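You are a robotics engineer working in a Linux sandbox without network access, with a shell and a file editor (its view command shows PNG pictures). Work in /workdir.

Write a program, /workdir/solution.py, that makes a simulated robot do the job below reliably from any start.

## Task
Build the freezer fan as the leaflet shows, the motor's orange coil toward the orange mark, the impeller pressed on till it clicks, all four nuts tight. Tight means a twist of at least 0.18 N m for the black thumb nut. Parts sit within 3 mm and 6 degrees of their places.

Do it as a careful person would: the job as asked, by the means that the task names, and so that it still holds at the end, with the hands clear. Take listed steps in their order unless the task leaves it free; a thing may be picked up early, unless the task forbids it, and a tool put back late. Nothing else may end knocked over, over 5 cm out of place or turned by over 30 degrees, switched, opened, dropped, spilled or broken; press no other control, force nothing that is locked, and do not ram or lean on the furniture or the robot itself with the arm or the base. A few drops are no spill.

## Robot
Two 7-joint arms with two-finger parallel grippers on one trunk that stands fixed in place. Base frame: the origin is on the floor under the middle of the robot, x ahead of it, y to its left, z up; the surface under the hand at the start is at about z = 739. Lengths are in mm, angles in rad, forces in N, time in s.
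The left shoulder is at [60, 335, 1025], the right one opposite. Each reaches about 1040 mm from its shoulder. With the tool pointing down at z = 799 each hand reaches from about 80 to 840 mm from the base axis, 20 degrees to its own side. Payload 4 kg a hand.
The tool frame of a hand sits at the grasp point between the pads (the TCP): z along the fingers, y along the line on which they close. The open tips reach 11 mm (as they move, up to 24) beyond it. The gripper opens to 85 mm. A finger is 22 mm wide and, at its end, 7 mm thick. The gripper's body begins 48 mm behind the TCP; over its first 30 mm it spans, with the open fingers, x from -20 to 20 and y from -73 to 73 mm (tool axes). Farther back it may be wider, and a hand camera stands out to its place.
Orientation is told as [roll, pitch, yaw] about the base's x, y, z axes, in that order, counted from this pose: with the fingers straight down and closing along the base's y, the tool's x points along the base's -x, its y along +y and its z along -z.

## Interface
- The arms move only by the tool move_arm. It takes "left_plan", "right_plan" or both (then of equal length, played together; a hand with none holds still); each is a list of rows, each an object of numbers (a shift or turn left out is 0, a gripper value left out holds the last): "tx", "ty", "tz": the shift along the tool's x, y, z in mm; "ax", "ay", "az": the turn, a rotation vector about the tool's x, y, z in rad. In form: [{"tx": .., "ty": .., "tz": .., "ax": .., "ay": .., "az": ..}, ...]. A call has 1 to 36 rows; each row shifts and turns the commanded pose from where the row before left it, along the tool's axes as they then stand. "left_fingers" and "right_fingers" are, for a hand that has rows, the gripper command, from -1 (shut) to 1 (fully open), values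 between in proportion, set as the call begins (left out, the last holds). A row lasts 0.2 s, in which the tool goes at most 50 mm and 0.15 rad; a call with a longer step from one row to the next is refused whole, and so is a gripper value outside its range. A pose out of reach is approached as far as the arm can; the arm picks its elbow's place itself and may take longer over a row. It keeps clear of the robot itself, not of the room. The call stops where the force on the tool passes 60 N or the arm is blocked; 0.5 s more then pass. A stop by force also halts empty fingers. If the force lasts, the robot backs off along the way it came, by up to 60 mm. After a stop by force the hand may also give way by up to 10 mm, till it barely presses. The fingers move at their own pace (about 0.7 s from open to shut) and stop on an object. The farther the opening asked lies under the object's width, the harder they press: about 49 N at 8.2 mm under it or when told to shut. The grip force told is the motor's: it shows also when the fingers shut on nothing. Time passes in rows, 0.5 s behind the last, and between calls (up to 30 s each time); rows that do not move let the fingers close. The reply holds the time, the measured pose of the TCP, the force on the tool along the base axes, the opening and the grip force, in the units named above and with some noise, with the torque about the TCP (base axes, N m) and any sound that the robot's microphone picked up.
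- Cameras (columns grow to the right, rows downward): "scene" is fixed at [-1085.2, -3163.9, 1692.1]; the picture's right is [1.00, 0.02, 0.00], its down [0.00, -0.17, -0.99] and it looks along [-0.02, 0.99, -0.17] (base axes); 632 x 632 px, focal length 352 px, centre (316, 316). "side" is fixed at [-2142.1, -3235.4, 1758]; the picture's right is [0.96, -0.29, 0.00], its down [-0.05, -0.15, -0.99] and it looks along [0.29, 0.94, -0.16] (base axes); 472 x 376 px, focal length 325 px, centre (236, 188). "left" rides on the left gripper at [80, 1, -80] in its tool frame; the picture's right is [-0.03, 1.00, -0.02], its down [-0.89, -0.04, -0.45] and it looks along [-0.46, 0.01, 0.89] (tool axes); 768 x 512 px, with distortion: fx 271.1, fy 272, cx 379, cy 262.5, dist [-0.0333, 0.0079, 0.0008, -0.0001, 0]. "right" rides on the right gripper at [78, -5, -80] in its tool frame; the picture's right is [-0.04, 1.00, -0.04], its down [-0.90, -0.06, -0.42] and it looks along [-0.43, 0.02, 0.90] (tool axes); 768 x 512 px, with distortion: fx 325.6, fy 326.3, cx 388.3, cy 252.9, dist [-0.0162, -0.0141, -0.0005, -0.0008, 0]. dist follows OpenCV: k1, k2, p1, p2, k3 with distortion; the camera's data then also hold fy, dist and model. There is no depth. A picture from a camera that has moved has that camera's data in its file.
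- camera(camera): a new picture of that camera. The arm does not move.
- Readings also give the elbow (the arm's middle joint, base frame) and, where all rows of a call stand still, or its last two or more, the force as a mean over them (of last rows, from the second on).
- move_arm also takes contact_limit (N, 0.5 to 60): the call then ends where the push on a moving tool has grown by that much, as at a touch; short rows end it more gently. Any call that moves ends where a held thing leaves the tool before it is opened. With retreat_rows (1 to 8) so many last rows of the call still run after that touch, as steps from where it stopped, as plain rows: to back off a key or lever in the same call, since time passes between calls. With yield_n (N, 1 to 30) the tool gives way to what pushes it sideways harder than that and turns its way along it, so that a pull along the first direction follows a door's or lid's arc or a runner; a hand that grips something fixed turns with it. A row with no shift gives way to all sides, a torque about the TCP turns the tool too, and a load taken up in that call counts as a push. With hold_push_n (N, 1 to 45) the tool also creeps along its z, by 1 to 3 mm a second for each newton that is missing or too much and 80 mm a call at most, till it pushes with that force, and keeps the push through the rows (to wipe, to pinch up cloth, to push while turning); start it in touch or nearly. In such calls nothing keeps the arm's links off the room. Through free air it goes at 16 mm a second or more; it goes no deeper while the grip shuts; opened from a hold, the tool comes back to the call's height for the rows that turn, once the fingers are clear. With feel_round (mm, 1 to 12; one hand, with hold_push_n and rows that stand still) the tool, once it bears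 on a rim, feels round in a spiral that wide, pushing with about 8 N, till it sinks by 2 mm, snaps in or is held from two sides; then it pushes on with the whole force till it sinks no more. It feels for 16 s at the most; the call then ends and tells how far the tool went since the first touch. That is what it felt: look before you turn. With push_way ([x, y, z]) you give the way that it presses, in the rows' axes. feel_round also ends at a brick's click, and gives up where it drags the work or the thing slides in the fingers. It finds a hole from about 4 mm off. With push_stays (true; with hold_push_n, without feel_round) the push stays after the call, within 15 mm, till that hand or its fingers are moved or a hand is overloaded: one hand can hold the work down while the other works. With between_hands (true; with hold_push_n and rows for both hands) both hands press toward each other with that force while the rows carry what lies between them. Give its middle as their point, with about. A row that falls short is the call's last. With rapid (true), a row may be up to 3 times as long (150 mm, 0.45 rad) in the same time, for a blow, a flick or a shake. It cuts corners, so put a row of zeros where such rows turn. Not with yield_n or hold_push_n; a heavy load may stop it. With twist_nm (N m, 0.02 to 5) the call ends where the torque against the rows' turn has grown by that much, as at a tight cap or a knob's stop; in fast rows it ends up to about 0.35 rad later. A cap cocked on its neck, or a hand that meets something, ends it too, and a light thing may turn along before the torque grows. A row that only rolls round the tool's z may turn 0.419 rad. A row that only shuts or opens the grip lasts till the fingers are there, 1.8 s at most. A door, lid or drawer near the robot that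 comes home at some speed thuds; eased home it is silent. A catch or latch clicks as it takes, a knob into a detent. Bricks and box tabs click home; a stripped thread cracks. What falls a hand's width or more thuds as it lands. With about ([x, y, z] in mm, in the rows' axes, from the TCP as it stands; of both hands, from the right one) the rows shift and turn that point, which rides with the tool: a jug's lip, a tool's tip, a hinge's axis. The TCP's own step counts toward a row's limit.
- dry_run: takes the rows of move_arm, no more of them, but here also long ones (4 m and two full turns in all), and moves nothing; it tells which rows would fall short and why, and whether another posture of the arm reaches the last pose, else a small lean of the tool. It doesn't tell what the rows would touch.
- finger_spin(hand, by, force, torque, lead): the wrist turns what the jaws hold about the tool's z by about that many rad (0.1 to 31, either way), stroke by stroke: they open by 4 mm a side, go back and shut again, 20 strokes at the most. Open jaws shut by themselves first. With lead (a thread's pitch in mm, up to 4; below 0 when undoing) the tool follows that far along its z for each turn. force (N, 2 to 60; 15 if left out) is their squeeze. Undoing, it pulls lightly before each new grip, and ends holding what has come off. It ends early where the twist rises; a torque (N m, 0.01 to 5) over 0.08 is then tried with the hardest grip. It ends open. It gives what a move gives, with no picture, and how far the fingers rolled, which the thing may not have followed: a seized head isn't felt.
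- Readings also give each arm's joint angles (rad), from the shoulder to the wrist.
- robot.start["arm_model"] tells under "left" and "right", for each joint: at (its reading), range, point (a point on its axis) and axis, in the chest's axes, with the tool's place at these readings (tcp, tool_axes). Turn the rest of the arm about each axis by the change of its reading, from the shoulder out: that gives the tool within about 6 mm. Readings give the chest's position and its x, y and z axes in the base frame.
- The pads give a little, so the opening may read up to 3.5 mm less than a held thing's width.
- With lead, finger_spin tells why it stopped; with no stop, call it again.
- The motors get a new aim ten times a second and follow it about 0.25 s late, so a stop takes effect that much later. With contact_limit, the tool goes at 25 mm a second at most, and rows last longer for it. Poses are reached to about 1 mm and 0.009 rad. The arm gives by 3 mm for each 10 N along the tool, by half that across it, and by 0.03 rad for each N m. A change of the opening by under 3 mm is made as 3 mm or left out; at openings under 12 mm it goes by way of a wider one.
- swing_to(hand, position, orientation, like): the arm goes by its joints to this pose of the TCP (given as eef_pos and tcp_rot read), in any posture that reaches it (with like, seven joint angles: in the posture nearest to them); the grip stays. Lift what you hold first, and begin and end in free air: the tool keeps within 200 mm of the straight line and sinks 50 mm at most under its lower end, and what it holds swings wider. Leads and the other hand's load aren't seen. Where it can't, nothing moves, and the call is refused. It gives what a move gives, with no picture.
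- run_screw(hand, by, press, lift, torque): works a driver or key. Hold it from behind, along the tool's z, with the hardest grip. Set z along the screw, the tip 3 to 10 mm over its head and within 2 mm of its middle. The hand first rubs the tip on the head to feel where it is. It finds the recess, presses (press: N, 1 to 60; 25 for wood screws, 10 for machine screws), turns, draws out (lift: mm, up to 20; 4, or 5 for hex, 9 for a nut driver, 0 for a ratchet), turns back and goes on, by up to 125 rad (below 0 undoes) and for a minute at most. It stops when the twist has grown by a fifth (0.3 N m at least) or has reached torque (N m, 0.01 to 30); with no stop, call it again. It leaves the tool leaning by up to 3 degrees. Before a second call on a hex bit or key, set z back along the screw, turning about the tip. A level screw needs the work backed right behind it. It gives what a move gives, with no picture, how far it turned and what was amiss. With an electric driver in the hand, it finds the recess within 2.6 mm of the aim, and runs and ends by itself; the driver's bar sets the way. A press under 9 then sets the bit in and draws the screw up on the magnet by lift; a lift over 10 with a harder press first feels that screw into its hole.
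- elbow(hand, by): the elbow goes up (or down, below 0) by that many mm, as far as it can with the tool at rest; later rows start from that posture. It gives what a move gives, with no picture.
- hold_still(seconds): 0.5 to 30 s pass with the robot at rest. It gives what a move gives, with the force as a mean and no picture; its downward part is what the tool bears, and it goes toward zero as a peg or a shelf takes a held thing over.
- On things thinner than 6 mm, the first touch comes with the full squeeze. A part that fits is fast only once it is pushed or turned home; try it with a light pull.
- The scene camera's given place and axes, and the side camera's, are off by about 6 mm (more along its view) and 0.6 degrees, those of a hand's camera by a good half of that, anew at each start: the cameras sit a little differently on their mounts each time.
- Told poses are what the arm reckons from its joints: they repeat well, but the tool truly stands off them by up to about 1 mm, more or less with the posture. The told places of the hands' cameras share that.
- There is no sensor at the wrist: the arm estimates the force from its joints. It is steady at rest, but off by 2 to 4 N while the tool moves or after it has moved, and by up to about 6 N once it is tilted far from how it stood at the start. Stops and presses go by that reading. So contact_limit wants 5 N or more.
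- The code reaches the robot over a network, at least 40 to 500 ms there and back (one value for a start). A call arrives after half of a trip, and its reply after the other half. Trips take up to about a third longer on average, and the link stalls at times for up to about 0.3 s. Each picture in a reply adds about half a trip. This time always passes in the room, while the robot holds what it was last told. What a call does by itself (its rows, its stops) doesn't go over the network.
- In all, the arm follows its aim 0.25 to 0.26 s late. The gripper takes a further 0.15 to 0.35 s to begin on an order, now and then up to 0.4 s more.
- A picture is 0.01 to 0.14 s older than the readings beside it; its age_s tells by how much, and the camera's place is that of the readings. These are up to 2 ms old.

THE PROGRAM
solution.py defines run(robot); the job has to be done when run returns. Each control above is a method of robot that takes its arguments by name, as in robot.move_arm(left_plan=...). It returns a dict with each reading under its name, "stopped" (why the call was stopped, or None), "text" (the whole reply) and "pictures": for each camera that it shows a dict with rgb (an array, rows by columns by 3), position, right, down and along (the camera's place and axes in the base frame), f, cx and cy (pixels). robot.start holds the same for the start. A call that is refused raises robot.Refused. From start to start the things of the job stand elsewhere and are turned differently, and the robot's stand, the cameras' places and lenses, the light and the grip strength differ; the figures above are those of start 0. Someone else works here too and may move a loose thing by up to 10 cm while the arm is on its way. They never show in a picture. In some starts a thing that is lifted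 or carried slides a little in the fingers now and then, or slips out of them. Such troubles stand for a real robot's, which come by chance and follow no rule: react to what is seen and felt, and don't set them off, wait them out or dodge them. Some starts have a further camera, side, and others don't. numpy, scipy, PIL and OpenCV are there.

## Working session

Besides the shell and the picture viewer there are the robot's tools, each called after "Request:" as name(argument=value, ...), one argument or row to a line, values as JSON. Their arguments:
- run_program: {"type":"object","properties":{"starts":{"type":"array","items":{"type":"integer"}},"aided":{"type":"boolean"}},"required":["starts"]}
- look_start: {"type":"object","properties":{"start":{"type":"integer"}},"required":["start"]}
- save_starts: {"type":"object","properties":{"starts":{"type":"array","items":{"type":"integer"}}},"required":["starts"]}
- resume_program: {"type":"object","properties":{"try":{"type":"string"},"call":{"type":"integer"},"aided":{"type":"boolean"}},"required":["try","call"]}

Start 0 reads:
time_s: 0.0
left_eef_pos: [440.1, 130.8, 1066.7]
left_tcp_rot: [0.0, 0.002, -0.002]
left_ft_force: [0.0, 0.0, 0.0]
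left_moment: [0.0, 0.0, 0.0]
left_width: 85.1
left_grasp_force: 0.0
left_joint angles: [0.056, 0.349, -0.611, 1.433, 0.199, 1.424, 2.475]
left_elbow: [199.9, 329.1, 1421.9]
right_eef_pos: [417.8, -191.8, 1079.9]
right_tcp_rot: [0.0, 0.0, 0.0]
right_ft_force: [0.1, -0.2, 0.1]
right_moment: [0.02, 0.03, 0.03]
right_width: 85.1
right_grasp_force: 0.1
right_joint angles: [-0.461, 0.372, -1.176, 1.529, 0.344, 1.47, 2.416]
right_elbow: [188.0, -404.1, 1419.2]
chest position: [0.0, 0.1, 1024.7]
chest axes: [[1.0, -0.0002, 0.0], [0.0002, 1.0, 0.0], [0.0, 0.0, 1.0]]
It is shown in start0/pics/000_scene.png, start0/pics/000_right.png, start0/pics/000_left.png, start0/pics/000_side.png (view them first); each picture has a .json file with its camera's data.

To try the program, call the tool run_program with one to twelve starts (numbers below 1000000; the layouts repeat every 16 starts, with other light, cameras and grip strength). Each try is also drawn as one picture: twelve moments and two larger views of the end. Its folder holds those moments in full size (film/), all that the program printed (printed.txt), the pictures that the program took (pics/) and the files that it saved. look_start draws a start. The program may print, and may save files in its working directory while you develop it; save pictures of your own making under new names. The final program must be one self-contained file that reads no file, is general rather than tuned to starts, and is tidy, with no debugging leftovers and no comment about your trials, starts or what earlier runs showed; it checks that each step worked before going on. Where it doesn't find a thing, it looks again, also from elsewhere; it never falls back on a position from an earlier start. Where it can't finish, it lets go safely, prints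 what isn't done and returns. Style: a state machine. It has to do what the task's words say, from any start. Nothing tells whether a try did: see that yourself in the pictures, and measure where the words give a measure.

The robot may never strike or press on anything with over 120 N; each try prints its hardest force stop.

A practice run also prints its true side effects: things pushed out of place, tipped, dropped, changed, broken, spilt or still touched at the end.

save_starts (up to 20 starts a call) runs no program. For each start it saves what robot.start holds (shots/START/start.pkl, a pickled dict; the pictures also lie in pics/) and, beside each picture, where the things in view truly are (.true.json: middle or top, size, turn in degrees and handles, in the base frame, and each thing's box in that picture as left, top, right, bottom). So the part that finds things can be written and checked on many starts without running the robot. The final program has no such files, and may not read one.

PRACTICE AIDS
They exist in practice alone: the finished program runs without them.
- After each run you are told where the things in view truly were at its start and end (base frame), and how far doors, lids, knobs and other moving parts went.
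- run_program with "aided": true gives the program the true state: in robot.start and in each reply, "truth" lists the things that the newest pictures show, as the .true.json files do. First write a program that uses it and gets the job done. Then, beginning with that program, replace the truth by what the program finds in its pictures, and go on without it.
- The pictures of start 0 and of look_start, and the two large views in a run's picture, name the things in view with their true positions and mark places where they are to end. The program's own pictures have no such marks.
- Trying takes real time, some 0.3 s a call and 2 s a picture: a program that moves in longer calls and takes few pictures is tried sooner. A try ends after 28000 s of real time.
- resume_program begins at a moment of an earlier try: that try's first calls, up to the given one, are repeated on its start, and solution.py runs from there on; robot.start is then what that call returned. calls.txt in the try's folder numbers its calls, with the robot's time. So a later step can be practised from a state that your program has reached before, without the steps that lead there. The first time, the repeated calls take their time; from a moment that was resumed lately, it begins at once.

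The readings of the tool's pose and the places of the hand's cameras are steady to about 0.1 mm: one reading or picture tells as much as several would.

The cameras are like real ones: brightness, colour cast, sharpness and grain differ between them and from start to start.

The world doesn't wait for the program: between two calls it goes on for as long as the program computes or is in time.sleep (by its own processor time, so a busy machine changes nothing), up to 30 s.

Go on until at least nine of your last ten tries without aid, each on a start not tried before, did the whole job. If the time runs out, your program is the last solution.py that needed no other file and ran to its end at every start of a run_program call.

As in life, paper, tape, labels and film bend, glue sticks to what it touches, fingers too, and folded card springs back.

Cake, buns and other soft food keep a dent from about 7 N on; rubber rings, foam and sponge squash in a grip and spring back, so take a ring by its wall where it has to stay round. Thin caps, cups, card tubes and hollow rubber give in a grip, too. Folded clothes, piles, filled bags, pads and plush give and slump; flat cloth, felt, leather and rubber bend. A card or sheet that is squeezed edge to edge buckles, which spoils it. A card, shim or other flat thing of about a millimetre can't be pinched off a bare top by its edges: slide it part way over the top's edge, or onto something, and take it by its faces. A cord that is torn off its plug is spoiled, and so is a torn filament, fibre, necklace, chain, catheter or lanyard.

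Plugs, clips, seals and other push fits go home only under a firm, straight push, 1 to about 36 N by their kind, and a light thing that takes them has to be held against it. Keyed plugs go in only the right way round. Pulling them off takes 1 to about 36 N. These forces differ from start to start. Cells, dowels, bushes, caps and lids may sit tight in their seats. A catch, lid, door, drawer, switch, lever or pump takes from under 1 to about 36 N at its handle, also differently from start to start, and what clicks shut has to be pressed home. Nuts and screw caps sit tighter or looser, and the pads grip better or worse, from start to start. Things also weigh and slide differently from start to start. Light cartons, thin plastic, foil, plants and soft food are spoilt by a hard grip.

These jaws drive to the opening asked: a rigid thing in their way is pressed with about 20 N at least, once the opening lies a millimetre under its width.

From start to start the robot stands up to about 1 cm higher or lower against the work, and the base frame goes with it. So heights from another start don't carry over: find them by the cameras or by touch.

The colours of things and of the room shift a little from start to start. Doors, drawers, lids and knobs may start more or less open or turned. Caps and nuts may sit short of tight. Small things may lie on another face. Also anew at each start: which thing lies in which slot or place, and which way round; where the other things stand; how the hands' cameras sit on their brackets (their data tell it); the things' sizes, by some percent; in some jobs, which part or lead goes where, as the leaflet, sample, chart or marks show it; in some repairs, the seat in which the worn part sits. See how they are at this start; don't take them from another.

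```bash
cd /workdir; ls -laR . | head -50; for f in start0/pics/*.json; do echo $f; cat $f; echo; done; nproc; free -g; python3 -V
```

```text
.:
total 16
drwxr-xr-x  4 agent agent 4096 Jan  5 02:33 .
drwxr-xr-x 22 root  root  4096 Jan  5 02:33 ..
drwxr-xr-x  2 agent agent 4096 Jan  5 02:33 pics
drwxr-xr-x  3 agent agent 4096 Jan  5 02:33 start0

./pics:
total 8
drwxr-xr-x 2 agent agent 4096 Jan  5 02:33 .
drwxr-xr-x 4 agent agent 4096 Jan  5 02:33 ..

./start0:
total 12
drwxr-xr-x 3 agent agent 4096 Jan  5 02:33 .
drwxr-xr-x 4 agent agent 4096 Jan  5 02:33 ..
drwxr-xr-x 2 agent agent 4096 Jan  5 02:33 pics

./start0/pics:
total 1984
drwxr-xr-x 2 agent agent   4096 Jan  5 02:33 .
drwxr-xr-x 3 agent agent   4096 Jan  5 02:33 ..
-rw-r--r-- 1 agent agent    271 Jan  1  1970 000_left.json
-rw-r--r-- 1 agent agent 583825 Jan  1  1970 000_left.png
-rw-r--r-- 1 agent agent    278 Jan  1  1970 000_right.json
-rw-r--r-- 1 agent agent 581226 Jan  1  1970 000_right.png
-rw-r--r-- 1 agent agent    198 Jan  1  1970 000_scene.json
-rw-r--r-- 1 agent agent 551722 Jan  1  1970 000_scene.png
-rw-r--r-- 1 agent agent    197 Jan  1  1970 000_side.json
-rw-r--r-- 1 agent agent 283053 Jan  1  1970 000_side.png
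start0/pics/000_left.json
{"position": [360.6, 132.5, 1145.9], "right": [0.0379, 0.999, 0.024], "down": [0.89, -0.0447, 0.4538], "along": [0.4544, 0.0043, -0.8908], "f": 271.1, "cx": 379.0, "cy": 262.5, "fy": 272.0, "dist": [-0.0333, 0.0079, 0.0008, -0.0001, 0], "model": "radial", "age_s": 0.024}
start0/pics/000_right.json
{"position": [340.9, -195.9, 1160.3], "right": [0.0452, 0.9982, 0.0394], "down": [0.9033, -0.0576, 0.4252], "along": [0.4266, 0.0165, -0.9043], "f": 325.6, "cx": 388.3, "cy": 252.9, "fy": 326.3, "dist": [-0.0162, -0.0141, -0.0005, -0.0008, 0], "model": "radial", "age_s": 0.035}
start0/pics/000_scene.json
{"position": [-1085.2, -3163.9, 1692.1], "right": [0.9999, 0.017, 0.0], "down": [0.0029, -0.1681, -0.9858], "along": [-0.0168, 0.9856, -0.1681], "f": 352.1, "cx": 316.0, "cy": 316.0, "age_s": 0.082}
start0/pics/000_side.json
{"position": [-2142.1, -3235.4, 1758.0], "right": [0.956, -0.2935, 0.0], "down": [-0.0455, -0.1483, -0.9879], "along": [0.29, 0.9444, -0.1551], "f": 325.0, "cx": 236.0, "cy": 188.0, "age_s": 0.096}
2
               total        used        free      shared  buff/cache   available
Mem:               3           0           3           0           0           3
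Swap:              0           0           0
Python 3.13.15
```

View /workdir/start0/pics/000_scene.png

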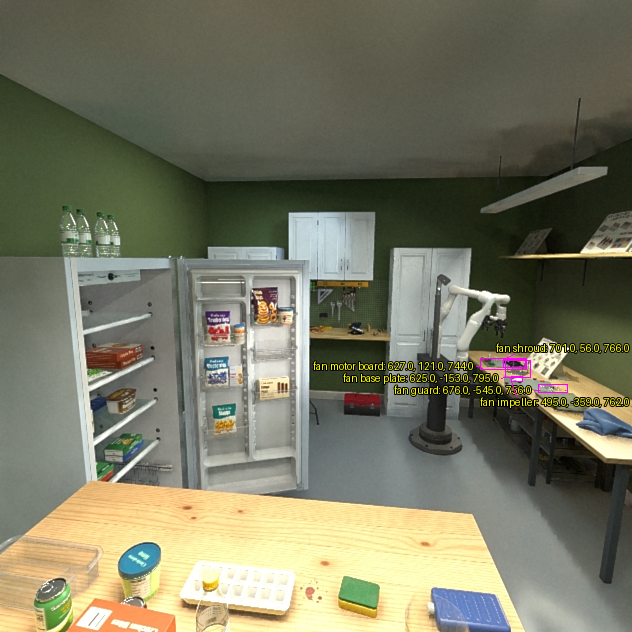

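View /workdir/start0/pics/000_right.png

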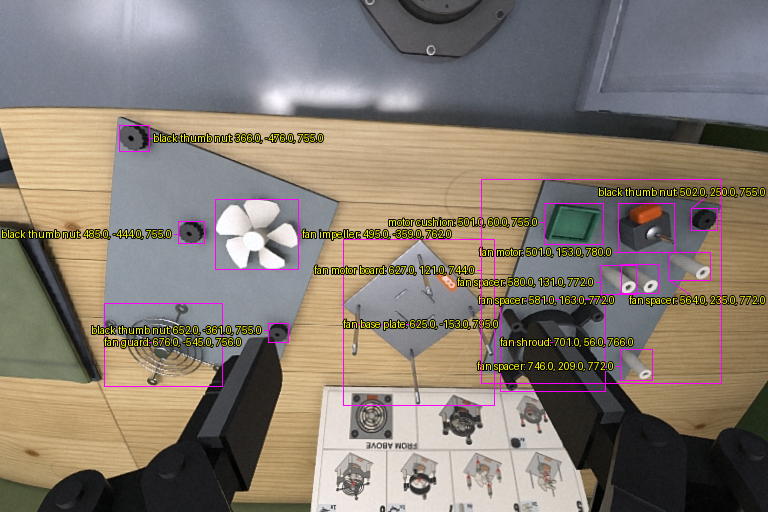

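View /workdir/start0/pics/000_left.png

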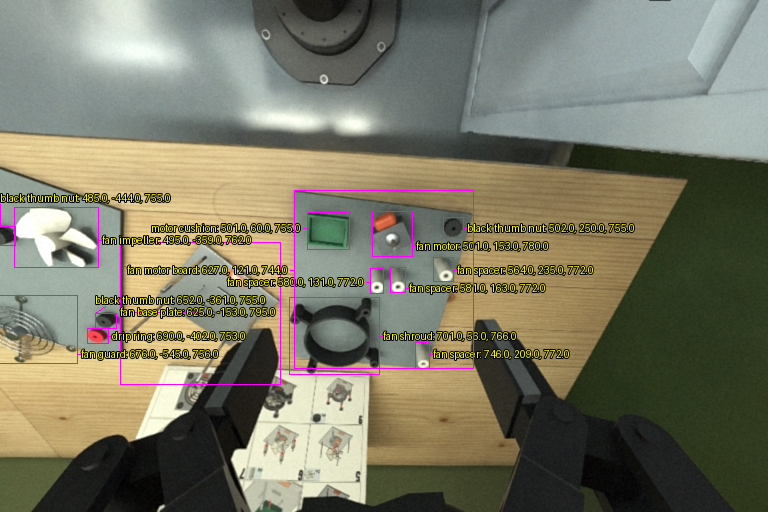

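View /workdir/start0/pics/000_side.png

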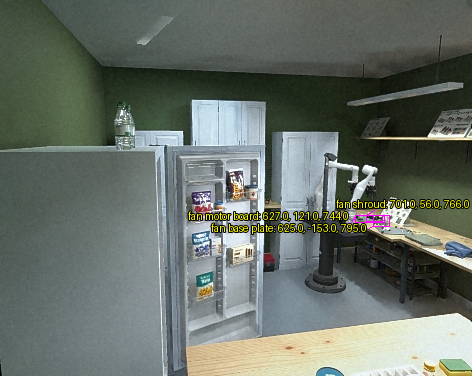

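Request:
save_starts(
  starts=[0,1,2,3,4,5,6,7,8,9,10,11,12,13,14,15],
)

```text
shots/0: start.pkl, pics/000_scene.true.json, pics/000_right.true.json, pics/000_left.true.json, pics/000_side.true.json
shots/1: start.pkl, pics/000_scene.true.json, pics/000_right.true.json, pics/000_left.true.json, pics/000_side.true.json
shots/2: start.pkl, pics/000_scene.true.json, pics/000_right.true.json, pics/000_left.true.json, pics/000_side.true.json
shots/3: start.pkl, pics/000_scene.true.json, pics/000_right.true.json, pics/000_left.true.json, pics/000_side.true.json
shots/4: start.pkl, pics/000_scene.true.json, pics/000_right.true.json, pics/000_left.true.json, pics/000_side.true.json
shots/5: start.pkl, pics/000_scene.true.json, pics/000_right.true.json, pics/000_left.true.json, pics/000_side.true.json
shots/6: start.pkl, pics/000_scene.true.json, pics/000_right.true.json, pics/000_left.true.json, pics/000_side.true.json
shots/7: start.pkl, pics/000_scene.true.json, pics/000_right.true.json, pics/000_left.true.json, pics/000_side.true.json
shots/8: start.pkl, pics/000_scene.true.json, pics/000_right.true.json, pics/000_left.true.json, pics/000_side.true.json
shots/9: start.pkl, pics/000_scene.true.json, pics/000_right.true.json, pics/000_left.true.json, pics/000_side.true.json
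shots/10: start.pkl, pics/000_scene.true.json, pics/000_right.true.json, pics/000_left.true.json, pics/000_side.true.json
shots/11: start.pkl, pics/000_scene.true.json, pics/000_right.true.json, pics/000_left.true.json, pics/000_side.true.json
shots/12: start.pkl, pics/000_scene.true.json, pics/000_right.true.json, pics/000_left.true.json, pics/000_side.true.json
shots/13: start.pkl, pics/000_scene.true.json, pics/000_right.true.json, pics/000_left.true.json, pics/000_side.true.json
shots/14: start.pkl, pics/000_scene.true.json, pics/000_right.true.json, pics/000_left.true.json, pics/000_side.true.json
shots/15: start.pkl, pics/000_scene.true.json, pics/000_right.true.json, pics/000_left.true.json, pics/000_side.true.json
```

```bash
cd /workdir; ls -R shots | head -40; cat shots/0/pics/*right*.true.json; cat shots/0/pics/*left*.true.json; pip list 2>/dev/null; which gcc g++ cc
```

```text
shots:
0
1
10
11
12
13
14
15
2
3
4
5
6
7
8
9

shots/0:
pics
start.pkl

shots/0/pics:
000_left.json
000_left.png
000_left.true.json
000_right.json
000_right.png
000_right.true.json
000_scene.json
000_scene.png
000_scene.true.json
000_side.json
000_side.png
000_side.true.json

shots/1:
pics
start.pkl

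{"time_s": 0.0, "things": [{"name": "fan base plate", "centre": [625.0, -153.0, 795.0], "size": [155.0, 155.0, 110.0], "yaw": -139.0, "tilt": 0, "foot_top_z": [739.0, 850.0], "box": [343, 239, 494, 405]}, {"name": "motor cushion", "centre": [501.0, 60.0, 755.0], "size": [60.0, 48.0, 14.0], "yaw": -100.0, "tilt": 0, "foot_top_z": [748.0, 761.0], "box": [544, 203, 603, 244]}, {"name": "fan motor", "centre": [501.0, 153.0, 780.0], "size": [48.0, 53.0, 65.0], "yaw": -67.0, "tilt": 0, "foot_top_z": [748.0, 813.0], "box": [618, 203, 674, 252]}, {"name": "drip ring", "centre": [690.0, -402.0, 753.0], "size": [29.0, 29.0, 10.0], "yaw": 125.0, "tilt": 0, "foot_top_z": [748.0, 757.0]}, {"name": "fan shroud", "centre": [701.0, 56.0, 766.0], "size": [138.0, 138.0, 36.0], "yaw": -176.0, "tilt": 0, "foot_top_z": [748.0, 784.0], "box": [500, 299, 605, 391]}, {"name": "fan guard", "centre": [676.0, -545.0, 756.0], "size": [138.0, 138.0, 15.0], "yaw": -169.0, "tilt": 0, "foot_top_z": [748.0, 763.0], "box": [104, 303, 222, 386]}, {"name": "fan spacer", "centre": [564.0, 235.0, 772.0], "size": [19.0, 18.0, 48.0], "yaw": -42.0, "tilt": 0, "foot_top_z": [748.0, 796.0], "box": [669, 252, 710, 280]}, {"name": "fan spacer", "centre": [580.0, 131.0, 772.0], "size": [19.0, 18.0, 48.0], "yaw": -92.0, "tilt": 0, "foot_top_z": [748.0, 796.0], "box": [600, 265, 636, 294]}, {"name": "fan spacer", "centre": [746.0, 209.0, 772.0], "size": [19.0, 18.0, 48.0], "yaw": 178.0, "tilt": 0, "foot_top_z": [748.0, 796.0], "box": [620, 349, 652, 380]}, {"name": "fan spacer", "centre": [581.0, 163.0, 772.0], "size": [19.0, 18.0, 48.0], "yaw": 97.0, "tilt": 0, "foot_top_z": [748.0, 796.0], "box": [621, 264, 658, 293]}, {"name": "fan impeller", "centre": [495.0, -359.0, 762.0], "size": [100.0, 100.0, 28.0], "yaw": -63.0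, "tilt": 0, "foot_top_z": [748.0, 776.0], "box": [215, 199, 298, 269]}, {"name": "black thumb nut", "centre": [485.0, -444.0, 755.0], "size": [26.0, 26.0, 15.0], "yaw": -25.0, "tilt": 0, "foot_top_z": [748.0, 762.0], "box": [178, 221, 204, 243]}, {"name": "black thumb nut", "centre": [502.0, 250.0, 755.0], "size": [26.0, 26.0, 15.0], "yaw": -61.0, "tilt": 0, "foot_top_z": [748.0, 762.0], "box": [691, 208, 717, 230]}, {"name": "black thumb nut", "centre": [652.0, -361.0, 755.0], "size": [26.0, 26.0, 15.0], "yaw": 131.0, "tilt": 0, "foot_top_z": [748.0, 762.0], "box": [268, 323, 288, 342]}, {"name": "black thumb nut", "centre": [366.0, -476.0, 755.0], "size": [26.0, 26.0, 15.0], "yaw": -97.0, "tilt": 0, "foot_top_z": [748.0, 762.0], "box": [119, 125, 149, 151]}, {"name": "fan motor board", "centre": [627.0, 121.0, 744.0], "size": [270.0, 332.0, 8.0], "yaw": -100.0, "tilt": 0, "foot_top_z": [739.0, 748.0], "box": [481, 179, 721, 383]}]}{"time_s": 0.0, "things": [{"name": "fan base plate", "centre": [625.0, -153.0, 795.0], "size": [155.0, 155.0, 110.0], "yaw": -139.0, "tilt": 0, "foot_top_z": [739.0, 850.0], "box": [120, 242, 280, 384]}, {"name": "motor cushion", "centre": [501.0, 60.0, 755.0], "size": [60.0, 48.0, 14.0], "yaw": -100.0, "tilt": 0, "foot_top_z": [748.0, 761.0], "box": [307, 212, 349, 249]}, {"name": "fan motor", "centre": [501.0, 153.0, 780.0], "size": [48.0, 53.0, 65.0], "yaw": -67.0, "tilt": 0, "foot_top_z": [748.0, 813.0], "box": [372, 211, 412, 256]}, {"name": "drip ring", "centre": [690.0, -402.0, 753.0], "size": [29.0, 29.0, 10.0], "yaw": 125.0, "tilt": 0, "foot_top_z": [748.0, 757.0], "box": [87, 328, 108, 343]}, {"name": "fan shroud", "centre": [701.0, 56.0, 766.0], "size": [138.0, 138.0, 36.0], "yaw": -176.0, "tilt": 0, "foot_top_z": [748.0, 784.0],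 "box": [289, 297, 379, 374]}, {"name": "fan guard", "centre": [676.0, -545.0, 756.0], "size": [138.0, 138.0, 15.0], "yaw": -169.0, "tilt": 0, "foot_top_z": [748.0, 763.0], "box": [-16, 295, 77, 363]}, {"name": "fan spacer", "centre": [564.0, 235.0, 772.0], "size": [19.0, 18.0, 48.0], "yaw": -42.0, "tilt": 0, "foot_top_z": [748.0, 796.0], "box": [433, 257, 453, 281]}, {"name": "fan spacer", "centre": [580.0, 131.0, 772.0], "size": [19.0, 18.0, 48.0], "yaw": -92.0, "tilt": 0, "foot_top_z": [748.0, 796.0], "box": [370, 268, 383, 293]}, {"name": "fan spacer", "centre": [746.0, 209.0, 772.0], "size": [19.0, 18.0, 48.0], "yaw": 178.0, "tilt": 0, "foot_top_z": [748.0, 796.0], "box": [415, 342, 429, 368]}, {"name": "fan spacer", "centre": [581.0, 163.0, 772.0], "size": [19.0, 18.0, 48.0], "yaw": 97.0, "tilt": 0, "foot_top_z": [748.0, 796.0], "box": [390, 267, 405, 292]}, {"name": "fan impeller", "centre": [495.0, -359.0, 762.0], "size": [100.0, 100.0, 28.0], "yaw": -63.0, "tilt": 0, "foot_top_z": [748.0, 776.0], "box": [14, 207, 98, 267]}, {"name": "black thumb nut", "centre": [485.0, -444.0, 755.0], "size": [26.0, 26.0, 15.0], "yaw": -25.0, "tilt": 0, "foot_top_z": [748.0, 762.0], "box": [-15, 226, 15, 245]}, {"name": "black thumb nut", "centre": [502.0, 250.0, 755.0], "size": [26.0, 26.0, 15.0], "yaw": -61.0, "tilt": 0, "foot_top_z": [748.0, 762.0], "box": [443, 217, 463, 237]}, {"name": "black thumb nut", "centre": [652.0, -361.0, 755.0], "size": [26.0, 26.0, 15.0], "yaw": 131.0, "tilt": 0, "foot_top_z": [748.0, 762.0], "box": [95, 313, 116, 328]}, {"name": "black thumb nut", "centre": [366.0, -476.0, 755.0], "size": [26.0, 26.0, 15.0], "yaw": -97.0, "tilt": 0, "foot_top_z": [748.0, 762.0]}, {"name": "fan motor board", "centre": [627.0, 121.0, 744.0], "size": [270.0, 332.0,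 8.0], "yaw": -100.0, "tilt": 0, "foot_top_z": [739.0, 748.0], "box": [294, 190, 473, 368]}]}which: no gcc in (/usr/local/sbin:/usr/local/bin:/usr/sbin:/usr/bin:/sbin:/bin)
which: no g++ in (/usr/local/sbin:/usr/local/bin:/usr/sbin:/usr/bin:/sbin:/bin)
which: no cc in (/usr/local/sbin:/usr/local/bin:/usr/sbin:/usr/bin:/sbin:/bin)
```

```bash
cd /workdir; python3 -c "
import pickle,json,glob,numpy as np, cv2, scipy, PIL
print(np.__version__,cv2.__version__,scipy.__version__)
s=pickle.load(open('shots/0/start.pkl','rb'))
for k,v in s.items():
    if k=='pictures':
        for c,p in v.items(): print(c,{a:(b if a!='rgb' else b.shape) for a,b in p.items()})
    else: print(k,':',v)
for i in range(16):
    T={}
    for f in glob.glob(f'shots/{i}/pics/*.true.json'):
        for t in json.load(open(f))['things']:
            T[(t['name'],tuple(t['centre']))]=t
    s=pickle.load(open(f'shots/{i}/start.pkl','rb'))
    print('---',i,s['left_eef_pos'],s['right_eef_pos'],[(c,p['rgb'].shape[:2],p['f']) for c,p in s['pictures'].items()])
    for k in sorted(T):
        t=T[k]; print('  ',t['name'],t['centre'],t['size'],t['yaw'],t['tilt'],t['foot_top_z'],{a:b for a,b in t.items() if a not in('name','centre','size','yaw','tilt','foot_top_z','box')})
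"
```

```text
2.3.5 4.12.0 1.16.1
stopped : None
text : time_s: 0.0
left_eef_pos: [440.1, 130.8, 1066.7]
left_tcp_rot: [0.0, 0.002, -0.002]
left_ft_force: [0.0, 0.0, 0.0]
left_moment: [0.0, 0.0, 0.0]
left_width: 85.1
left_grasp_force: 0.0
left_joint angles: [0.056, 0.349, -0.611, 1.433, 0.199, 1.424, 2.475]
left_elbow: [199.9, 329.1, 1421.9]
right_eef_pos: [417.8, -191.8, 1079.9]
right_tcp_rot: [0.0, 0.0, 0.0]
right_ft_force: [0.1, -0.2, 0.1]
right_moment: [0.02, 0.03, 0.03]
right_width: 85.1
right_grasp_force: 0.1
right_joint angles: [-0.461, 0.372, -1.176, 1.529, 0.344, 1.47, 2.416]
right_elbow: [188.0, -404.1, 1419.2]
chest position: [0.0, 0.1, 1024.7]
chest axes: [[1.0, -0.0002, 0.0], [0.0002, 1.0, 0.0], [0.0, 0.0, 1.0]]
time_s : 0.0
left_eef_pos : [440.1, 130.8, 1066.7]
left_tcp_rot : [0.0, 0.002, -0.002]
left_ft_force : [0.0, 0.0, 0.0]
left_moment : [0.0, 0.0, 0.0]
left_width : 85.1
left_grasp_force : 0.0
left_joint angles : [0.056, 0.349, -0.611, 1.433, 0.199, 1.424, 2.475]
left_elbow : [199.9, 329.1, 1421.9]
right_eef_pos : [417.8, -191.8, 1079.9]
right_tcp_rot : [0.0, 0.0, 0.0]
right_ft_force : [0.1, -0.2, 0.1]
right_moment : [0.02, 0.03, 0.03]
right_width : 85.1
right_grasp_force : 0.1
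right_joint angles : [-0.461, 0.372, -1.176, 1.529, 0.344, 1.47, 2.416]
right_elbow : [188.0, -404.1, 1419.2]
chest position : [0.0, 0.1, 1024.7]
chest axes : [[1.0, -0.0002, 0.0], [0.0002, 1.0, 0.0], [0.0, 0.0, 1.0]]
scene {'position': array([-1085.2, -3163.9,  1692.1]), 'right': array([0.9999, 0.017 , 0.    ]), 'down': array([ 0.0029, -0.1681, -0.9858]), 'along': array([-0.0168,  0.9856, -0.1681]), 'f': 352.1, 'cx': 316.0, 'cy': 316.0, 'age_s': 0.082, 'rgb': (632, 632, 3)}
right {'position': array([ 340.9, -195.9, 1160.3]), 'right': array([0.0452, 0.9982, 0.0394]), 'down': array([ 0.9033, -0.0576,  0.4252]), 'along': array([ 0.4266,  0.0165, -0.9043]), 'f': 325.6, 'cx': 388.3, 'cy': 252.9, 'fy': 326.3, 'dist': array([-0.0162, -0.0141, -0.0005, -0.0008,  0.    ]), 'model': 'radial', 'age_s': 0.035, 'rgb': (512, 768, 3)}
left {'position': array([ 360.6,  132.5, 1145.9]), 'right': array([0.0379, 0.999 , 0.024 ]), 'down': array([ 0.89  , -0.0447,  0.4538]), 'along': array([ 0.4544,  0.0043, -0.8908]), 'f': 271.1, 'cx': 379.0, 'cy': 262.5, 'fy': 272.0, 'dist': array([-0.0333,  0.0079,  0.0008, -0.0001,  0.    ]), 'model': 'radial', 'age_s': 0.024, 'rgb': (512, 768, 3)}
side {'position': array([-2142.1, -3235.4,  1758. ]), 'right': array([ 0.956 , -0.2935,  0.    ]), 'down': array([-0.0455, -0.1483, -0.9879]), 'along': array([ 0.29  ,  0.9444, -0.1551]), 'f': 325.0, 'cx': 236.0, 'cy': 188.0, 'age_s': 0.096, 'rgb': (376, 472, 3)}
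arm_model : {'left': {'at': [0.05585, 0.34854, -0.61069, 1.43274, 0.19862, 1.42349, 2.47523], 'range': [[-3.05433, 3.05433], [-2.19911, 2.19911], [-3.05433, 3.05433], [0.03491, 2.53073], [-3.05433, 3.05433], [-2.04204, 2.04204], [-3.05433, 3.05433]], 'point': [[60.0, 330.0, -128.4], [60.3, 335.4, 0.0], [132.4, 337.7, 197.7], [200.4, 328.7, 396.7], [358.6, 196.1, 367.1], [440.7, 131.1, 351.5], [440.4, 130.9, 184.0]], 'axis': [[0.0, 0.0, -1.0], [0.0558, 0.9984, 0.0], [0.341, -0.0191, 0.9399], [0.5838, 0.7879, -0.1958], [0.7767, -0.6123, -0.1478], [0.619, 0.7854, -0.0008], [-0.0014, 0.0001, -1.0]], 'slides': [False, False, False, False, False, False, False], 'tcp': [440.2, 131.0, 42.0], 'tool_axes': [[-1.0, 0.0011, 0.0014], [0.0011, 1.0, 0.0001], [-0.0014, 0.0001, -1.0]]}, 'right': {'at': [-0.46164, 0.37245, -1.1767, 1.52891, 0.34418, 1.47009, 2.41606], 'range': [[-3.05433, 3.05433], [-2.19911, 2.19911], [-3.05433, 3.05433], [0.03491, 2.53073], [-3.05433, 3.05433], [-2.04204, 2.04204], [-3.05433, 3.05433]], 'point': [[60.0, -330.0, -128.4], [57.6, -334.8, 0.0], [123.3, -374.6, 196.0], [188.0, -404.1, 394.1], [339.4, -261.9, 375.2], [418.1, -191.8, 364.6], [418.0, -191.7, 197.1]], 'axis': [[0.0, 0.0, 1.0], [0.4454, 0.8953, 0.0], [-0.3258, 0.1621, -0.9314], [-0.5989, 0.7269, 0.336], [-0.7445, -0.66, 0.1006], [-0.6633, 0.7483, 0.0003], [0.0003, -0.0002, 1.0]], 'slides': [False, False, False, False, False, False, False], 'tcp': [417.9, -191.6, 55.1], 'tool_axes': [[-1.0, 0.0003, 0.0003], [0.0003, 1.0, 0.0002], [-0.0003, 0.0002, -1.0]]}}
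--- 0 [440.1, 130.8, 1066.7] [417.8, -191.8, 1079.9] [('scene', (632, 632), 352.1), ('right', (512, 768), 325.6), ('left', (512, 768), 271.1), ('side', (376, 472), 325.0)]
   black thumb nut [366.0, -476.0, 755.0] [26.0, 26.0, 15.0] -97.0 0 [748.0, 762.0] {}
   black thumb nut [485.0, -444.0, 755.0] [26.0, 26.0, 15.0] -25.0 0 [748.0, 762.0] {}
   black thumb nut [502.0, 250.0, 755.0] [26.0, 26.0, 15.0] -61.0 0 [748.0, 762.0] {}
   black thumb nut [652.0, -361.0, 755.0] [26.0, 26.0, 15.0] 131.0 0 [748.0, 762.0] {}
   drip ring [690.0, -402.0, 753.0] [29.0, 29.0, 10.0] 125.0 0 [748.0, 757.0] {}
   fan base plate [625.0, -153.0, 795.0] [155.0, 155.0, 110.0] -139.0 0 [739.0, 850.0] {}
   fan guard [676.0, -545.0, 756.0] [138.0, 138.0, 15.0] -169.0 0 [748.0, 763.0] {}
   fan impeller [495.0, -359.0, 762.0] [100.0, 100.0, 28.0] -63.0 0 [748.0, 776.0] {}
   fan motor [501.0, 153.0, 780.0] [48.0, 53.0, 65.0] -67.0 0 [748.0, 813.0] {}
   fan motor board [627.0, 121.0, 744.0] [270.0, 332.0, 8.0] -100.0 0 [739.0, 748.0] {}
   fan shroud [701.0, 56.0, 766.0] [138.0, 138.0, 36.0] -176.0 0 [748.0, 784.0] {}
   fan spacer [564.0, 235.0, 772.0] [19.0, 18.0, 48.0] -42.0 0 [748.0, 796.0] {}
   fan spacer [580.0, 131.0, 772.0] [19.0, 18.0, 48.0] -92.0 0 [748.0, 796.0] {}
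   fan spacer [581.0, 163.0, 772.0] [19.0, 18.0, 48.0] 97.0 0 [748.0, 796.0] {}
   fan spacer [746.0, 209.0, 772.0] [19.0, 18.0, 48.0] 178.0 0 [748.0, 796.0] {}
   motor cushion [501.0, 60.0, 755.0] [60.0, 48.0, 14.0] -100.0 0 [748.0, 761.0] {}
--- 1 [423.9, 177.5, 1105.7] [424.8, -176.9, 1070.6] [('scene', (632, 632), 530.2), ('right', (512, 768), 231.7), ('left', (512, 768), 323.7), ('side', (376, 472), 276.2)]
   black thumb nut [476.0, -450.0, 748.0] [26.0, 26.0, 15.0] -177.0 0 [740.0, 755.0] {}
   black thumb nut [540.0, -361.0, 748.0] [26.0, 26.0, 15.0] -160.0 0 [740.0, 755.0] {}
   black thumb nut [564.0, -424.0, 748.0] [26.0, 26.0, 15.0] 65.0 0 [740.0, 755.0] {}
   black thumb nut [648.0, -445.0, 748.0] [26.0, 26.0, 15.0] 168.0 0 [740.0, 755.0] {}
   drip ring [417.0, 364.0, 745.0] [29.0, 29.0, 10.0] 111.0 0 [740.0, 750.0] {}
   fan base plate [643.0, -44.0, 786.0] [155.0, 155.0, 110.0] -117.0 0 [731.0, 841.0] {}
   fan guard [663.0, -275.0, 748.0] [137.0, 137.0, 15.0] 172.0 0 [740.0, 756.0] {}
   fan guard board [580.0, -329.0, 736.0] [296.0, 297.0, 9.0] -93.0 0 [731.0, 740.0] {}
   fan impeller [506.0, -239.0, 754.0] [100.0, 100.0, 28.0] -154.0 0 [740.0, 768.0] {}
   fan motor [436.0, 205.0, 773.0] [48.0, 53.0, 65.0] 106.0 0 [740.0, 805.0] {}
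   fan shroud [648.0, 163.0, 758.0] [137.0, 137.0, 36.0] 26.0 0 [740.0, 776.0] {}
   fan spacer [506.0, 124.0, 765.0] [19.0, 18.0, 48.0] -159.0 0 [740.0, 789.0] {}
   fan spacer [549.0, 160.0, 765.0] [19.0, 18.0, 48.0] 37.0 0 [740.0, 789.0] {}
   fan spacer [651.0, 269.0, 765.0] [19.0, 18.0, 48.0] -134.0 0 [740.0, 789.0] {}
   fan spacer [775.0, 145.0, 755.0] [19.0, 18.0, 48.0] 153.0 0 [731.0, 779.0] {}
   motor cushion [560.0, 314.0, 747.0] [60.0, 48.0, 14.0] 125.0 0 [740.0, 754.0] {}
--- 2 [482.6, 400.4, 1057.8] [375.0, -38.6, 1080.1] [('scene', (632, 632), 432.6), ('right', (512, 768), 254.3), ('left', (512, 768), 263.2), ('side', (376, 472), 375.7)]
   black thumb nut [466.0, -286.0, 749.0] [25.0, 25.0, 14.0] 172.0 0 [742.0, 757.0] {}
   black thumb nut [468.0, -201.0, 749.0] [25.0, 25.0, 14.0] -7.0 0 [742.0, 757.0] {}
   black thumb nut [635.0, -275.0, 749.0] [25.0, 25.0, 14.0] -35.0 0 [742.0, 757.0] {}
   black thumb nut [642.0, -340.0, 749.0] [25.0, 25.0, 14.0] 6.0 0 [742.0, 757.0] {}
   drip ring [579.0, 410.0, 747.0] [29.0, 29.0, 10.0] -33.0 0 [742.0, 752.0] {}
   fan base plate [687.0, 88.0, 788.0] [153.0, 153.0, 109.0] 8.0 0 [733.0, 842.0] {}
   fan guard [683.0, -150.0, 750.0] [136.0, 136.0, 15.0] 161.0 0 [742.0, 757.0] {}
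   fan impeller [541.0, -132.0, 756.0] [99.0, 99.0, 28.0] -70.0 0 [742.0, 770.0] {}
   fan motor [532.0, 481.0, 774.0] [48.0, 53.0, 64.0] -123.0 0 [742.0, 806.0] {}
   fan motor board [578.0, 370.0, 738.0] [269.0, 302.0, 9.0] -85.0 0 [733.0, 742.0] {}
   fan shroud [621.0, 263.0, 760.0] [136.0, 136.0, 35.0] -27.0 0 [742.0, 778.0] {}
   fan spacer [479.0, 486.0, 766.0] [19.0, 18.0, 48.0] -176.0 0 [742.0, 790.0] {}
   fan spacer [586.0, 464.0, 766.0] [19.0, 18.0, 48.0] -134.0 0 [742.0, 790.0] {}
   fan spacer [685.0, 469.0, 766.0] [19.0, 18.0, 48.0] -80.0 0 [742.0, 790.0] {}
   fan spacer [718.0, 412.0, 766.0] [19.0, 18.0, 48.0] 142.0 0 [742.0, 790.0] {}
   motor cushion [482.0, 279.0, 749.0] [59.0, 48.0, 13.0] -85.0 0 [742.0, 756.0] {}
--- 3 [463.5, 284.0, 1022.1] [448.7, -101.0, 1053.1] [('scene', (632, 632), 418.9), ('right', (512, 768), 263.1), ('left', (512, 768), 237.3), ('side', (376, 472), 239.3)]
   black thumb nut [483.0, -407.0, 748.0] [25.0, 25.0, 14.0] 70.0 0 [741.0, 755.0] {}
   black thumb nut [490.0, -288.0, 748.0] [25.0, 25.0, 14.0] 20.0 0 [741.0, 755.0] {}
   black thumb nut [508.0, 256.0, 748.0] [25.0, 25.0, 14.0] -1.0 0 [741.0, 755.0] {}
   black thumb nut [597.0, -447.0, 748.0] [25.0, 25.0, 14.0] -54.0 0 [741.0, 755.0] {}
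   drip ring [401.0, -397.0, 745.0] [28.0, 28.0, 9.0] 46.0 0 [741.0, 750.0] {}
   fan base plate [655.0, -25.0, 785.0] [151.0, 151.0, 107.0] -172.0 0 [732.0, 839.0] {}
   fan guard [623.0, -285.0, 748.0] [134.0, 134.0, 15.0] 148.0 0 [741.0, 756.0] {}
   fan impeller [502.0, -213.0, 754.0] [97.0, 97.0, 27.0] 150.0 0 [741.0, 768.0] {}
   fan motor [439.0, 248.0, 772.0] [47.0, 52.0, 63.0] -92.0 0 [741.0, 804.0] {}
   fan motor board [570.0, 246.0, 736.0] [298.0, 298.0, 9.0] -90.0 0 [732.0, 741.0] {}
   fan shroud [727.0, 295.0, 758.0] [134.0, 134.0, 35.0] 117.0 6 [731.0, 784.0] {}
   fan spacer [437.0, 354.0, 764.0] [19.0, 18.0, 47.0] 82.0 0 [741.0, 788.0] {}
   fan spacer [517.0, 309.0, 764.0] [19.0, 18.0, 47.0] 32.0 0 [741.0, 788.0] {}
   fan spacer [523.0, 183.0, 764.0] [19.0, 18.0, 47.0] 78.0 0 [741.0, 788.0] {}
   fan spacer [699.0, 385.0, 764.0] [19.0, 18.0, 47.0] -82.0 0 [741.0, 788.0] {}
   motor cushion [468.0, 156.0, 747.0] [58.0, 47.0, 13.0] -90.0 0 [741.0, 754.0] {}
--- 4 [405.8, 217.2, 1125.4] [361.3, -103.4, 1141.1] [('scene', (632, 632), 373.5), ('right', (512, 768), 234.3), ('left', (512, 768), 333.4), ('side', (376, 472), 310.2)]
   black thumb nut [509.0, -397.0, 764.0] [25.0, 25.0, 14.0] -176.0 0 [757.0, 771.0] {}
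   black thumb nut [548.0, -368.0, 764.0] [25.0, 25.0, 14.0] -109.0 0 [757.0, 771.0] {}
   black thumb nut [649.0, -437.0, 764.0] [25.0, 25.0, 14.0] -78.0 0 [757.0, 771.0] {}
   black thumb nut [753.0, -464.0, 764.0] [25.0, 25.0, 14.0] 91.0 0 [757.0, 771.0] {}Traceback (most recent call last):
  File "<string>", line 17, in <module>
    t=T[k]; print('  ',t['name'],t['centre'],t['size'],t['yaw'],t['tilt'],t['foot_top_z'],{a:b for a,b in t.items() if a not in('name','centre','size','yaw','tilt','foot_top_z','box')})
                                             ~^^^^^^^^
KeyError: 'size'
```

```bash
cd /workdir; cat > truth.py <<'E'
import pickle,json,glob,sys,numpy as np
def load(i):
    T={}
    for f in glob.glob(f'shots/{i}/pics/*.true.json'):
        for t in json.load(open(f))['things']:
            k=(t['name'],tuple(t.get('centre',t.get('top',[0]))))
            if k not in T or 'size' in t: T[k]=t
    return [T[k] for k in sorted(T)]
if __name__=='__main__':
  for i in map(int,sys.argv[1:]):
    s=pickle.load(open(f'shots/{i}/start.pkl','rb'))
    print('---',i,s['left_eef_pos'],s['right_eef_pos'],[(c,p['f']) for c,p in s['pictures'].items()])
    for t in load(i):
        print('  ',t['name'][-8:],*[int(x) for x in t['centre']],'|',*[int(x) for x in t.get('size',[])],'|',t.get('yaw'),t.get('tilt'), end=';')
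    print()
E
python3 truth.py 4 5 6 7 8 9 10 11 12 13 14 15
python3 -c "
from PIL import Image
for g in range(4):
    W=Image.new('RGB',(1536,2048))
    for j in range(4):
        i=g*4+j
        W.paste(Image.open(f'shots/{i}/pics/000_right.png'),(0,512*j)); W.paste(Image.open(f'shots/{i}/pics/000_left.png'),(768,512*j))
    W.save(f'/tmp/g{g}.jpg',quality=90)
"
```

```text
--- 4 [405.8, 217.2, 1125.4] [361.3, -103.4, 1141.1] [('scene', 373.5), ('right', 234.3), ('left', 333.4), ('side', 310.2)]
   humb nut 509 -397 764 | 25 25 14 | -176.0 0;   humb nut 548 -368 764 | 25 25 14 | -109.0 0;   humb nut 649 -437 764 | 25 25 14 | -78.0 0;   humb nut 753 -464 764 | 25 25 14 | 91.0 0;   rst door 223 509 962 | | None None;   rip ring 579 338 762 | 28 28 9 | 63.0 0;   se plate 676 -96 802 | 150 150 107 | -100.0 0;   an guard 727 -280 765 | 133 133 15 | -116.0 0;   impeller 552 -289 771 | 97 97 27 | 58.0 0;   an motor 579 229 789 | 47 51 63 | 22.0 0;   n shroud 687 119 775 | 133 133 35 | -68.0 0;   n spacer 503 264 781 | 19 18 47 | -14.0 0;   n spacer 681 271 781 | 19 18 47 | 129.0 0;   n spacer 778 254 781 | 19 18 47 | 122.0 0;   n spacer 831 129 757 | 19 18 47 | 80.0 90;    cushion 542 124 764 | 58 46 13 | -91.0 0;
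--- 5 [458.0, 428.8, 1117.9] [375.6, -20.2, 1038.3] [('scene', 348.1), ('right', 263.7), ('left', 240.4), ('side', 317.2)]
   humb nut 364 -295 747 | 24 24 14 | -130.0 0;   humb nut 410 -240 747 | 24 24 14 | -147.0 0;   humb nut 502 -258 747 | 24 24 14 | 52.0 0;   humb nut 610 -357 747 | 24 24 14 | 158.0 0;   rip ring 428 425 745 | 28 28 9 | -101.0 0;   se plate 577 32 784 | 148 148 106 | 81.0 0;   an guard 608 -228 748 | 132 132 15 | 131.0 0;   impeller 464 -162 754 | 96 96 27 | -43.0 0;   an motor 376 389 771 | 46 51 62 | -143.0 0;   or board 514 328 735 | 267 306 9 | -96.0 0;   n shroud 520 273 757 | 132 132 34 | 64.0 0;   n spacer 473 430 763 | 19 18 46 | -154.0 0;   n spacer 571 372 763 | 19 18 46 | -113.0 0;   n spacer 646 210 763 | 19 18 46 | -117.0 0;   n spacer 671 365 763 | 19 18 46 | 129.0 0;    cushion 401 258 747 | 57 46 13 | -96.0 0;
--- 6 [479.5, 404.0, 1074.8] [447.5, -104.8, 1033.1] [('scene', 432.5), ('right', 241.8), ('left', 255.3), ('side', 203.6)]
   humb nut 563 -319 763 | 24 24 14 | -173.0 0;   humb nut 612 -291 763 | 24 24 14 | 60.0 0;   humb nut 672 -355 763 | 24 24 14 | 70.0 0;   humb nut 718 -320 763 | 24 24 14 | 75.0 0;   rst door 171 552 961 | | None None;   rip ring 551 363 760 | 28 28 9 | 25.0 0;   se plate 736 11 799 | 148 148 105 | 61.0 0;   an guard 710 -200 763 | 131 131 15 | 9.0 0;   impeller 561 -207 769 | 96 96 27 | 100.0 0;   an motor 503 279 787 | 46 51 62 | 63.0 0;   n shroud 635 265 773 | 131 131 34 | 165.0 0;   n spacer 605 382 779 | 18 18 46 | -145.0 0;   n spacer 688 453 770 | 18 18 46 | -147.0 0;   n spacer 734 432 779 | 18 18 46 | 167.0 0;   n spacer 739 341 779 | 18 18 46 | 164.0 0;    cushion 501 204 762 | 57 46 13 | -84.0 0;
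--- 7 [515.2, 477.5, 1064.8] [375.8, -20.4, 1081.5] [('scene', 381.0), ('right', 212.9), ('left', 227.7), ('side', 220.9)]
   humb nut 403 -396 755 | 26 26 15 | -99.0 0;   humb nut 414 -315 755 | 26 26 15 | 3.0 0;   humb nut 488 -318 755 | 26 26 15 | 55.0 0;   humb nut 636 -307 755 | 26 26 15 | -78.0 0;   rip ring 568 400 753 | 30 30 10 | 76.0 0;   se plate 620 31 796 | 159 159 113 | -92.0 0;   an guard 574 -185 756 | 141 141 16 | -90.0 0;   impeller 424 -191 762 | 103 103 29 | 20.0 0;   an motor 619 436 781 | 50 55 67 | 97.0 0;   or board 574 315 744 | 294 324 9 | -95.0 0;   n shroud 677 285 766 | 141 141 37 | 75.0 0;   n spacer 426 402 773 | 20 19 50 | -107.0 0;   n spacer 437 439 773 | 20 19 50 | -75.0 0;   n spacer 525 341 773 | 20 19 50 | 130.0 0;   n spacer 688 417 773 | 20 19 50 | -6.0 0;    cushion 455 237 755 | 61 49 14 | -95.0 0;
--- 8 [481.2, 253.6, 1060.8] [514.7, -173.6, 1037.1] [('scene', 353.0), ('right', 226.5), ('left', 251.4), ('side', 333.1)]
   humb nut 486 -374 747 | 25 25 14 | 38.0 0;   humb nut 512 -445 747 | 25 25 14 | 147.0 0;   humb nut 522 -391 747 | 25 25 14 | 44.0 0;   humb nut 667 -459 747 | 25 25 14 | -120.0 0;   rst door 315 558 945 | | None None;   rip ring 599 342 744 | 28 28 9 | -31.0 0;   se plate 722 -82 785 | 151 151 108 | -53.0 0;   an guard 708 -314 747 | 134 134 15 | 163.0 0;   impeller 575 -258 753 | 98 98 27 | -17.0 0;   an motor 606 214 771 | 47 52 63 | -119.0 0;   n shroud 728 188 757 | 134 134 35 | 92.0 0;   n spacer 562 278 763 | 19 18 47 | -89.0 0;   n spacer 676 317 763 | 19 18 47 | 38.0 0;   n spacer 826 291 763 | 19 18 47 | 27.0 0;   n spacer 854 196 763 | 19 18 47 | 118.0 0;    cushion 592 139 746 | 58 47 13 | -91.0 0;
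--- 9 [395.7, 234.9, 1117.3] [432.3, -156.8, 1124.1] [('scene', 301.4), ('right', 220.2), ('left', 241.8), ('side', 420.8)]
   humb nut 454 -399 748 | 25 25 14 | -170.0 0;   humb nut 528 -450 748 | 25 25 14 | -117.0 0;   humb nut 580 -388 748 | 25 25 14 | 37.0 0;   humb nut 610 -474 748 | 25 25 14 | -50.0 0;   rst door 206 556 945 | | None None;   rip ring 546 363 745 | 28 28 9 | -122.0 0;   se plate 689 -88 785 | 151 151 108 | 86.0 0;   an guard 670 -330 748 | 134 134 15 | 131.0 0;   impeller 508 -274 754 | 98 98 27 | -146.0 0;   an motor 552 278 772 | 47 52 63 | 131.0 0;   n shroud 676 177 758 | 134 134 35 | 97.0 0;   n spacer 465 316 764 | 19 18 47 | -14.0 0;   n spacer 666 306 764 | 19 18 47 | 4.0 0;   n spacer 685 342 764 | 19 18 47 | 146.0 0;   n spacer 774 338 764 | 19 18 47 | 49.0 0;    cushion 489 163 747 | 58 47 13 | -95.0 0;
--- 10 [466.1, 371.8, 1085.1] [452.4, -85.1, 1105.5] [('scene', 544.9), ('right', 229.8), ('left', 296.9), ('side', 320.1)]
   humb nut 516 -339 751 | 24 24 14 | 178.0 0;   humb nut 592 -361 751 | 24 24 14 | 73.0 0;   humb nut 608 -326 751 | 24 24 14 | -50.0 0;   humb nut 702 -348 751 | 24 24 14 | 30.0 0;   rip ring 714 368 748 | 28 28 9 | 97.0 0;   se plate 685 69 788 | 148 148 106 | -164.0 0;   an guard 688 -223 751 | 132 132 15 | -88.0 0;   impeller 547 -164 757 | 96 96 27 | 67.0 0;   an motor 564 353 775 | 46 51 62 | -99.0 0;   or board 607 320 740 | 260 312 8 | -94.0 0;   n shroud 731 273 761 | 132 132 34 | 180.0 0;   n spacer 476 435 767 | 19 18 46 | -72.0 0;   n spacer 538 287 767 | 19 18 46 | 152.0 0;   n spacer 669 420 767 | 19 18 46 | 41.0 0;   n spacer 672 377 767 | 19 18 46 | -83.0 0;    cushion 495 248 750 | 57 46 13 | -94.0 0;
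--- 11 [515.7, 492.7, 1042.5] [375.2, -27.9, 1084.4] [('scene', 500.8), ('right', 219.6), ('left', 276.9), ('side', 265.1)]
   humb nut 538 -281 753 | 25 25 14 | -97.0 0;   humb nut 563 -219 753 | 25 25 14 | 56.0 0;   humb nut 787 -279 753 | 25 25 14 | -48.0 0;   rst door 211 651 950 | | None None;   rip ring 639 419 750 | 29 29 10 | 84.0 0;   se plate 729 92 790 | 152 152 108 | -1.0 0;   an guard 785 -137 753 | 135 135 15 | 28.0 0;   impeller 595 -131 760 | 98 98 28 | -70.0 0;   an motor 515 367 778 | 48 52 64 | 165.0 0;   or board 630 372 741 | 265 307 10 | -88.0 0;   n shroud 731 311 763 | 135 135 35 | 137.0 0;   n spacer 564 378 770 | 19 18 48 | 167.0 0;   n spacer 593 475 770 | 19 18 48 | 178.0 0;   n spacer 687 481 770 | 19 18 48 | -23.0 0;   n spacer 744 442 770 | 19 18 48 | -10.0 0;    cushion 528 288 752 | 59 47 13 | -88.0 0;
--- 12 [417.5, 348.4, 1115.0] [452.0, -86.5, 1066.4] [('scene', 273.8), ('right', 236.6), ('left', 298.0), ('side', 209.0)]
   humb nut 353 -346 747 | 26 26 15 | 67.0 0;   humb nut 375 -280 747 | 26 26 15 | -137.0 0;   humb nut 415 -332 747 | 26 26 15 | -49.0 0;   humb nut 513 -405 747 | 26 26 15 | 164.0 0;   rip ring 575 423 744 | 29 29 10 | 15.0 0;   se plate 564 -30 787 | 157 157 112 | -107.0 0;   an guard 585 -237 747 | 139 139 16 | 54.0 0;   rd board 516 -280 735 | 296 303 8 | -105.0 0;   impeller 439 -199 754 | 101 101 28 | -161.0 0;   an motor 462 288 772 | 49 54 66 | 146.0 0;   n shroud 603 234 757 | 139 139 36 | 158.0 0;   n spacer 424 335 764 | 20 19 49 | -102.0 0;   n spacer 465 386 764 | 20 19 49 | 51.0 0;   n spacer 614 429 764 | 20 19 49 | -43.0 0;   n spacer 694 389 764 | 20 19 49 | -89.0 0;    cushion 457 209 746 | 60 49 14 | -91.0 0;
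--- 13 [507.1, 194.3, 998.2] [510.4, -186.1, 1038.3] [('scene', 327.2), ('right', 233.8), ('left', 269.8), ('side', 272.9)]
   humb nut 467 -358 760 | 26 26 15 | -19.0 0;   humb nut 489 -268 760 | 26 26 15 | -144.0 0;   humb nut 540 -315 760 | 26 26 15 | -160.0 0;   humb nut 637 446 760 | 26 26 15 | -110.0 0;   rip ring 590 -301 757 | 30 30 10 | -157.0 0;   se plate 528 39 800 | 159 159 114 | 0.0 0;   an guard 574 -162 760 | 141 141 16 | -14.0 0;   impeller 404 -176 767 | 103 103 29 | -136.0 0;   an motor 420 332 785 | 50 55 67 | -89.0 0;   or board 489 336 748 | 302 334 9 | -91.0 0;   n shroud 594 340 771 | 141 141 37 | -118.0 0;   n spacer 379 451 777 | 20 19 50 | 18.0 0;   n spacer 430 381 777 | 20 19 50 | -153.0 0;   n spacer 460 286 777 | 20 19 50 | 63.0 0;   n spacer 621 222 777 | 20 19 50 | 10.0 0;    cushion 347 336 759 | 61 49 14 | -4.0 0;
--- 14 [465.1, 281.6, 1066.1] [431.3, -159.3, 1052.1] [('scene', 487.2), ('right', 248.9), ('left', 240.8), ('side', 267.7)]
   humb nut 437 -321 755 | 26 26 15 | 99.0 0;   humb nut 500 -334 755 | 26 26 15 | 42.0 0;   humb nut 527 -433 755 | 26 26 15 | 43.0 0;   humb nut 591 -482 755 | 26 26 15 | 123.0 0;   rip ring 669 274 753 | 29 29 10 | -44.0 0;   se plate 707 -83 795 | 156 156 111 | -130.0 0;   an guard 611 -331 756 | 139 139 16 | 164.0 0;   impeller 482 -244 762 | 101 101 28 | 10.0 0;   an motor 485 219 780 | 49 54 65 | -7.0 0;   or board 611 222 744 | 276 299 8 | -93.0 0;   n shroud 713 114 766 | 139 139 36 | 159.0 0;   n spacer 559 259 772 | 20 19 49 | 139.0 0;   n spacer 573 342 772 | 20 19 49 | -37.0 0;   n spacer 596 203 772 | 20 19 49 | 31.0 0;   n spacer 742 257 772 | 20 19 49 | 157.0 0;    cushion 504 144 755 | 60 48 14 | -93.0 0;
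--- 15 [462.6, 285.1, 1050.6] [437.7, -140.8, 1074.6] [('scene', 411.3), ('right', 243.5), ('left', 277.2), ('side', 305.6)]
   humb nut 427 -394 758 | 26 26 15 | -62.0 0;   humb nut 435 -366 758 | 26 26 15 | 61.0 0;   humb nut 501 -425 758 | 26 26 15 | -113.0 0;   humb nut 694 -381 758 | 26 26 15 | -159.0 0;   rip ring 389 430 755 | 29 29 10 | 22.0 0;   se plate 584 9 797 | 157 157 112 | 134.0 0;   an guard 620 -263 758 | 140 140 16 | 14.0 0;   impeller 456 -255 764 | 102 102 29 | 68.0 0;   an motor 367 334 783 | 49 54 66 | -160.0 0;   or board 494 311 745 | 271 322 10 | -91.0 0;   n shroud 633 261 768 | 140 140 36 | -176.0 0;   n spacer 437 257 775 | 20 19 49 | -129.0 0;   n spacer 450 147 750 | 20 19 49 | -7.0 90;   n spacer 472 207 775 | 20 19 49 | -73.0 0;   n spacer 529 370 775 | 20 19 49 | -2.0 0;    cushion 434 348 757 | 61 49 14 | -161.0 0;
```

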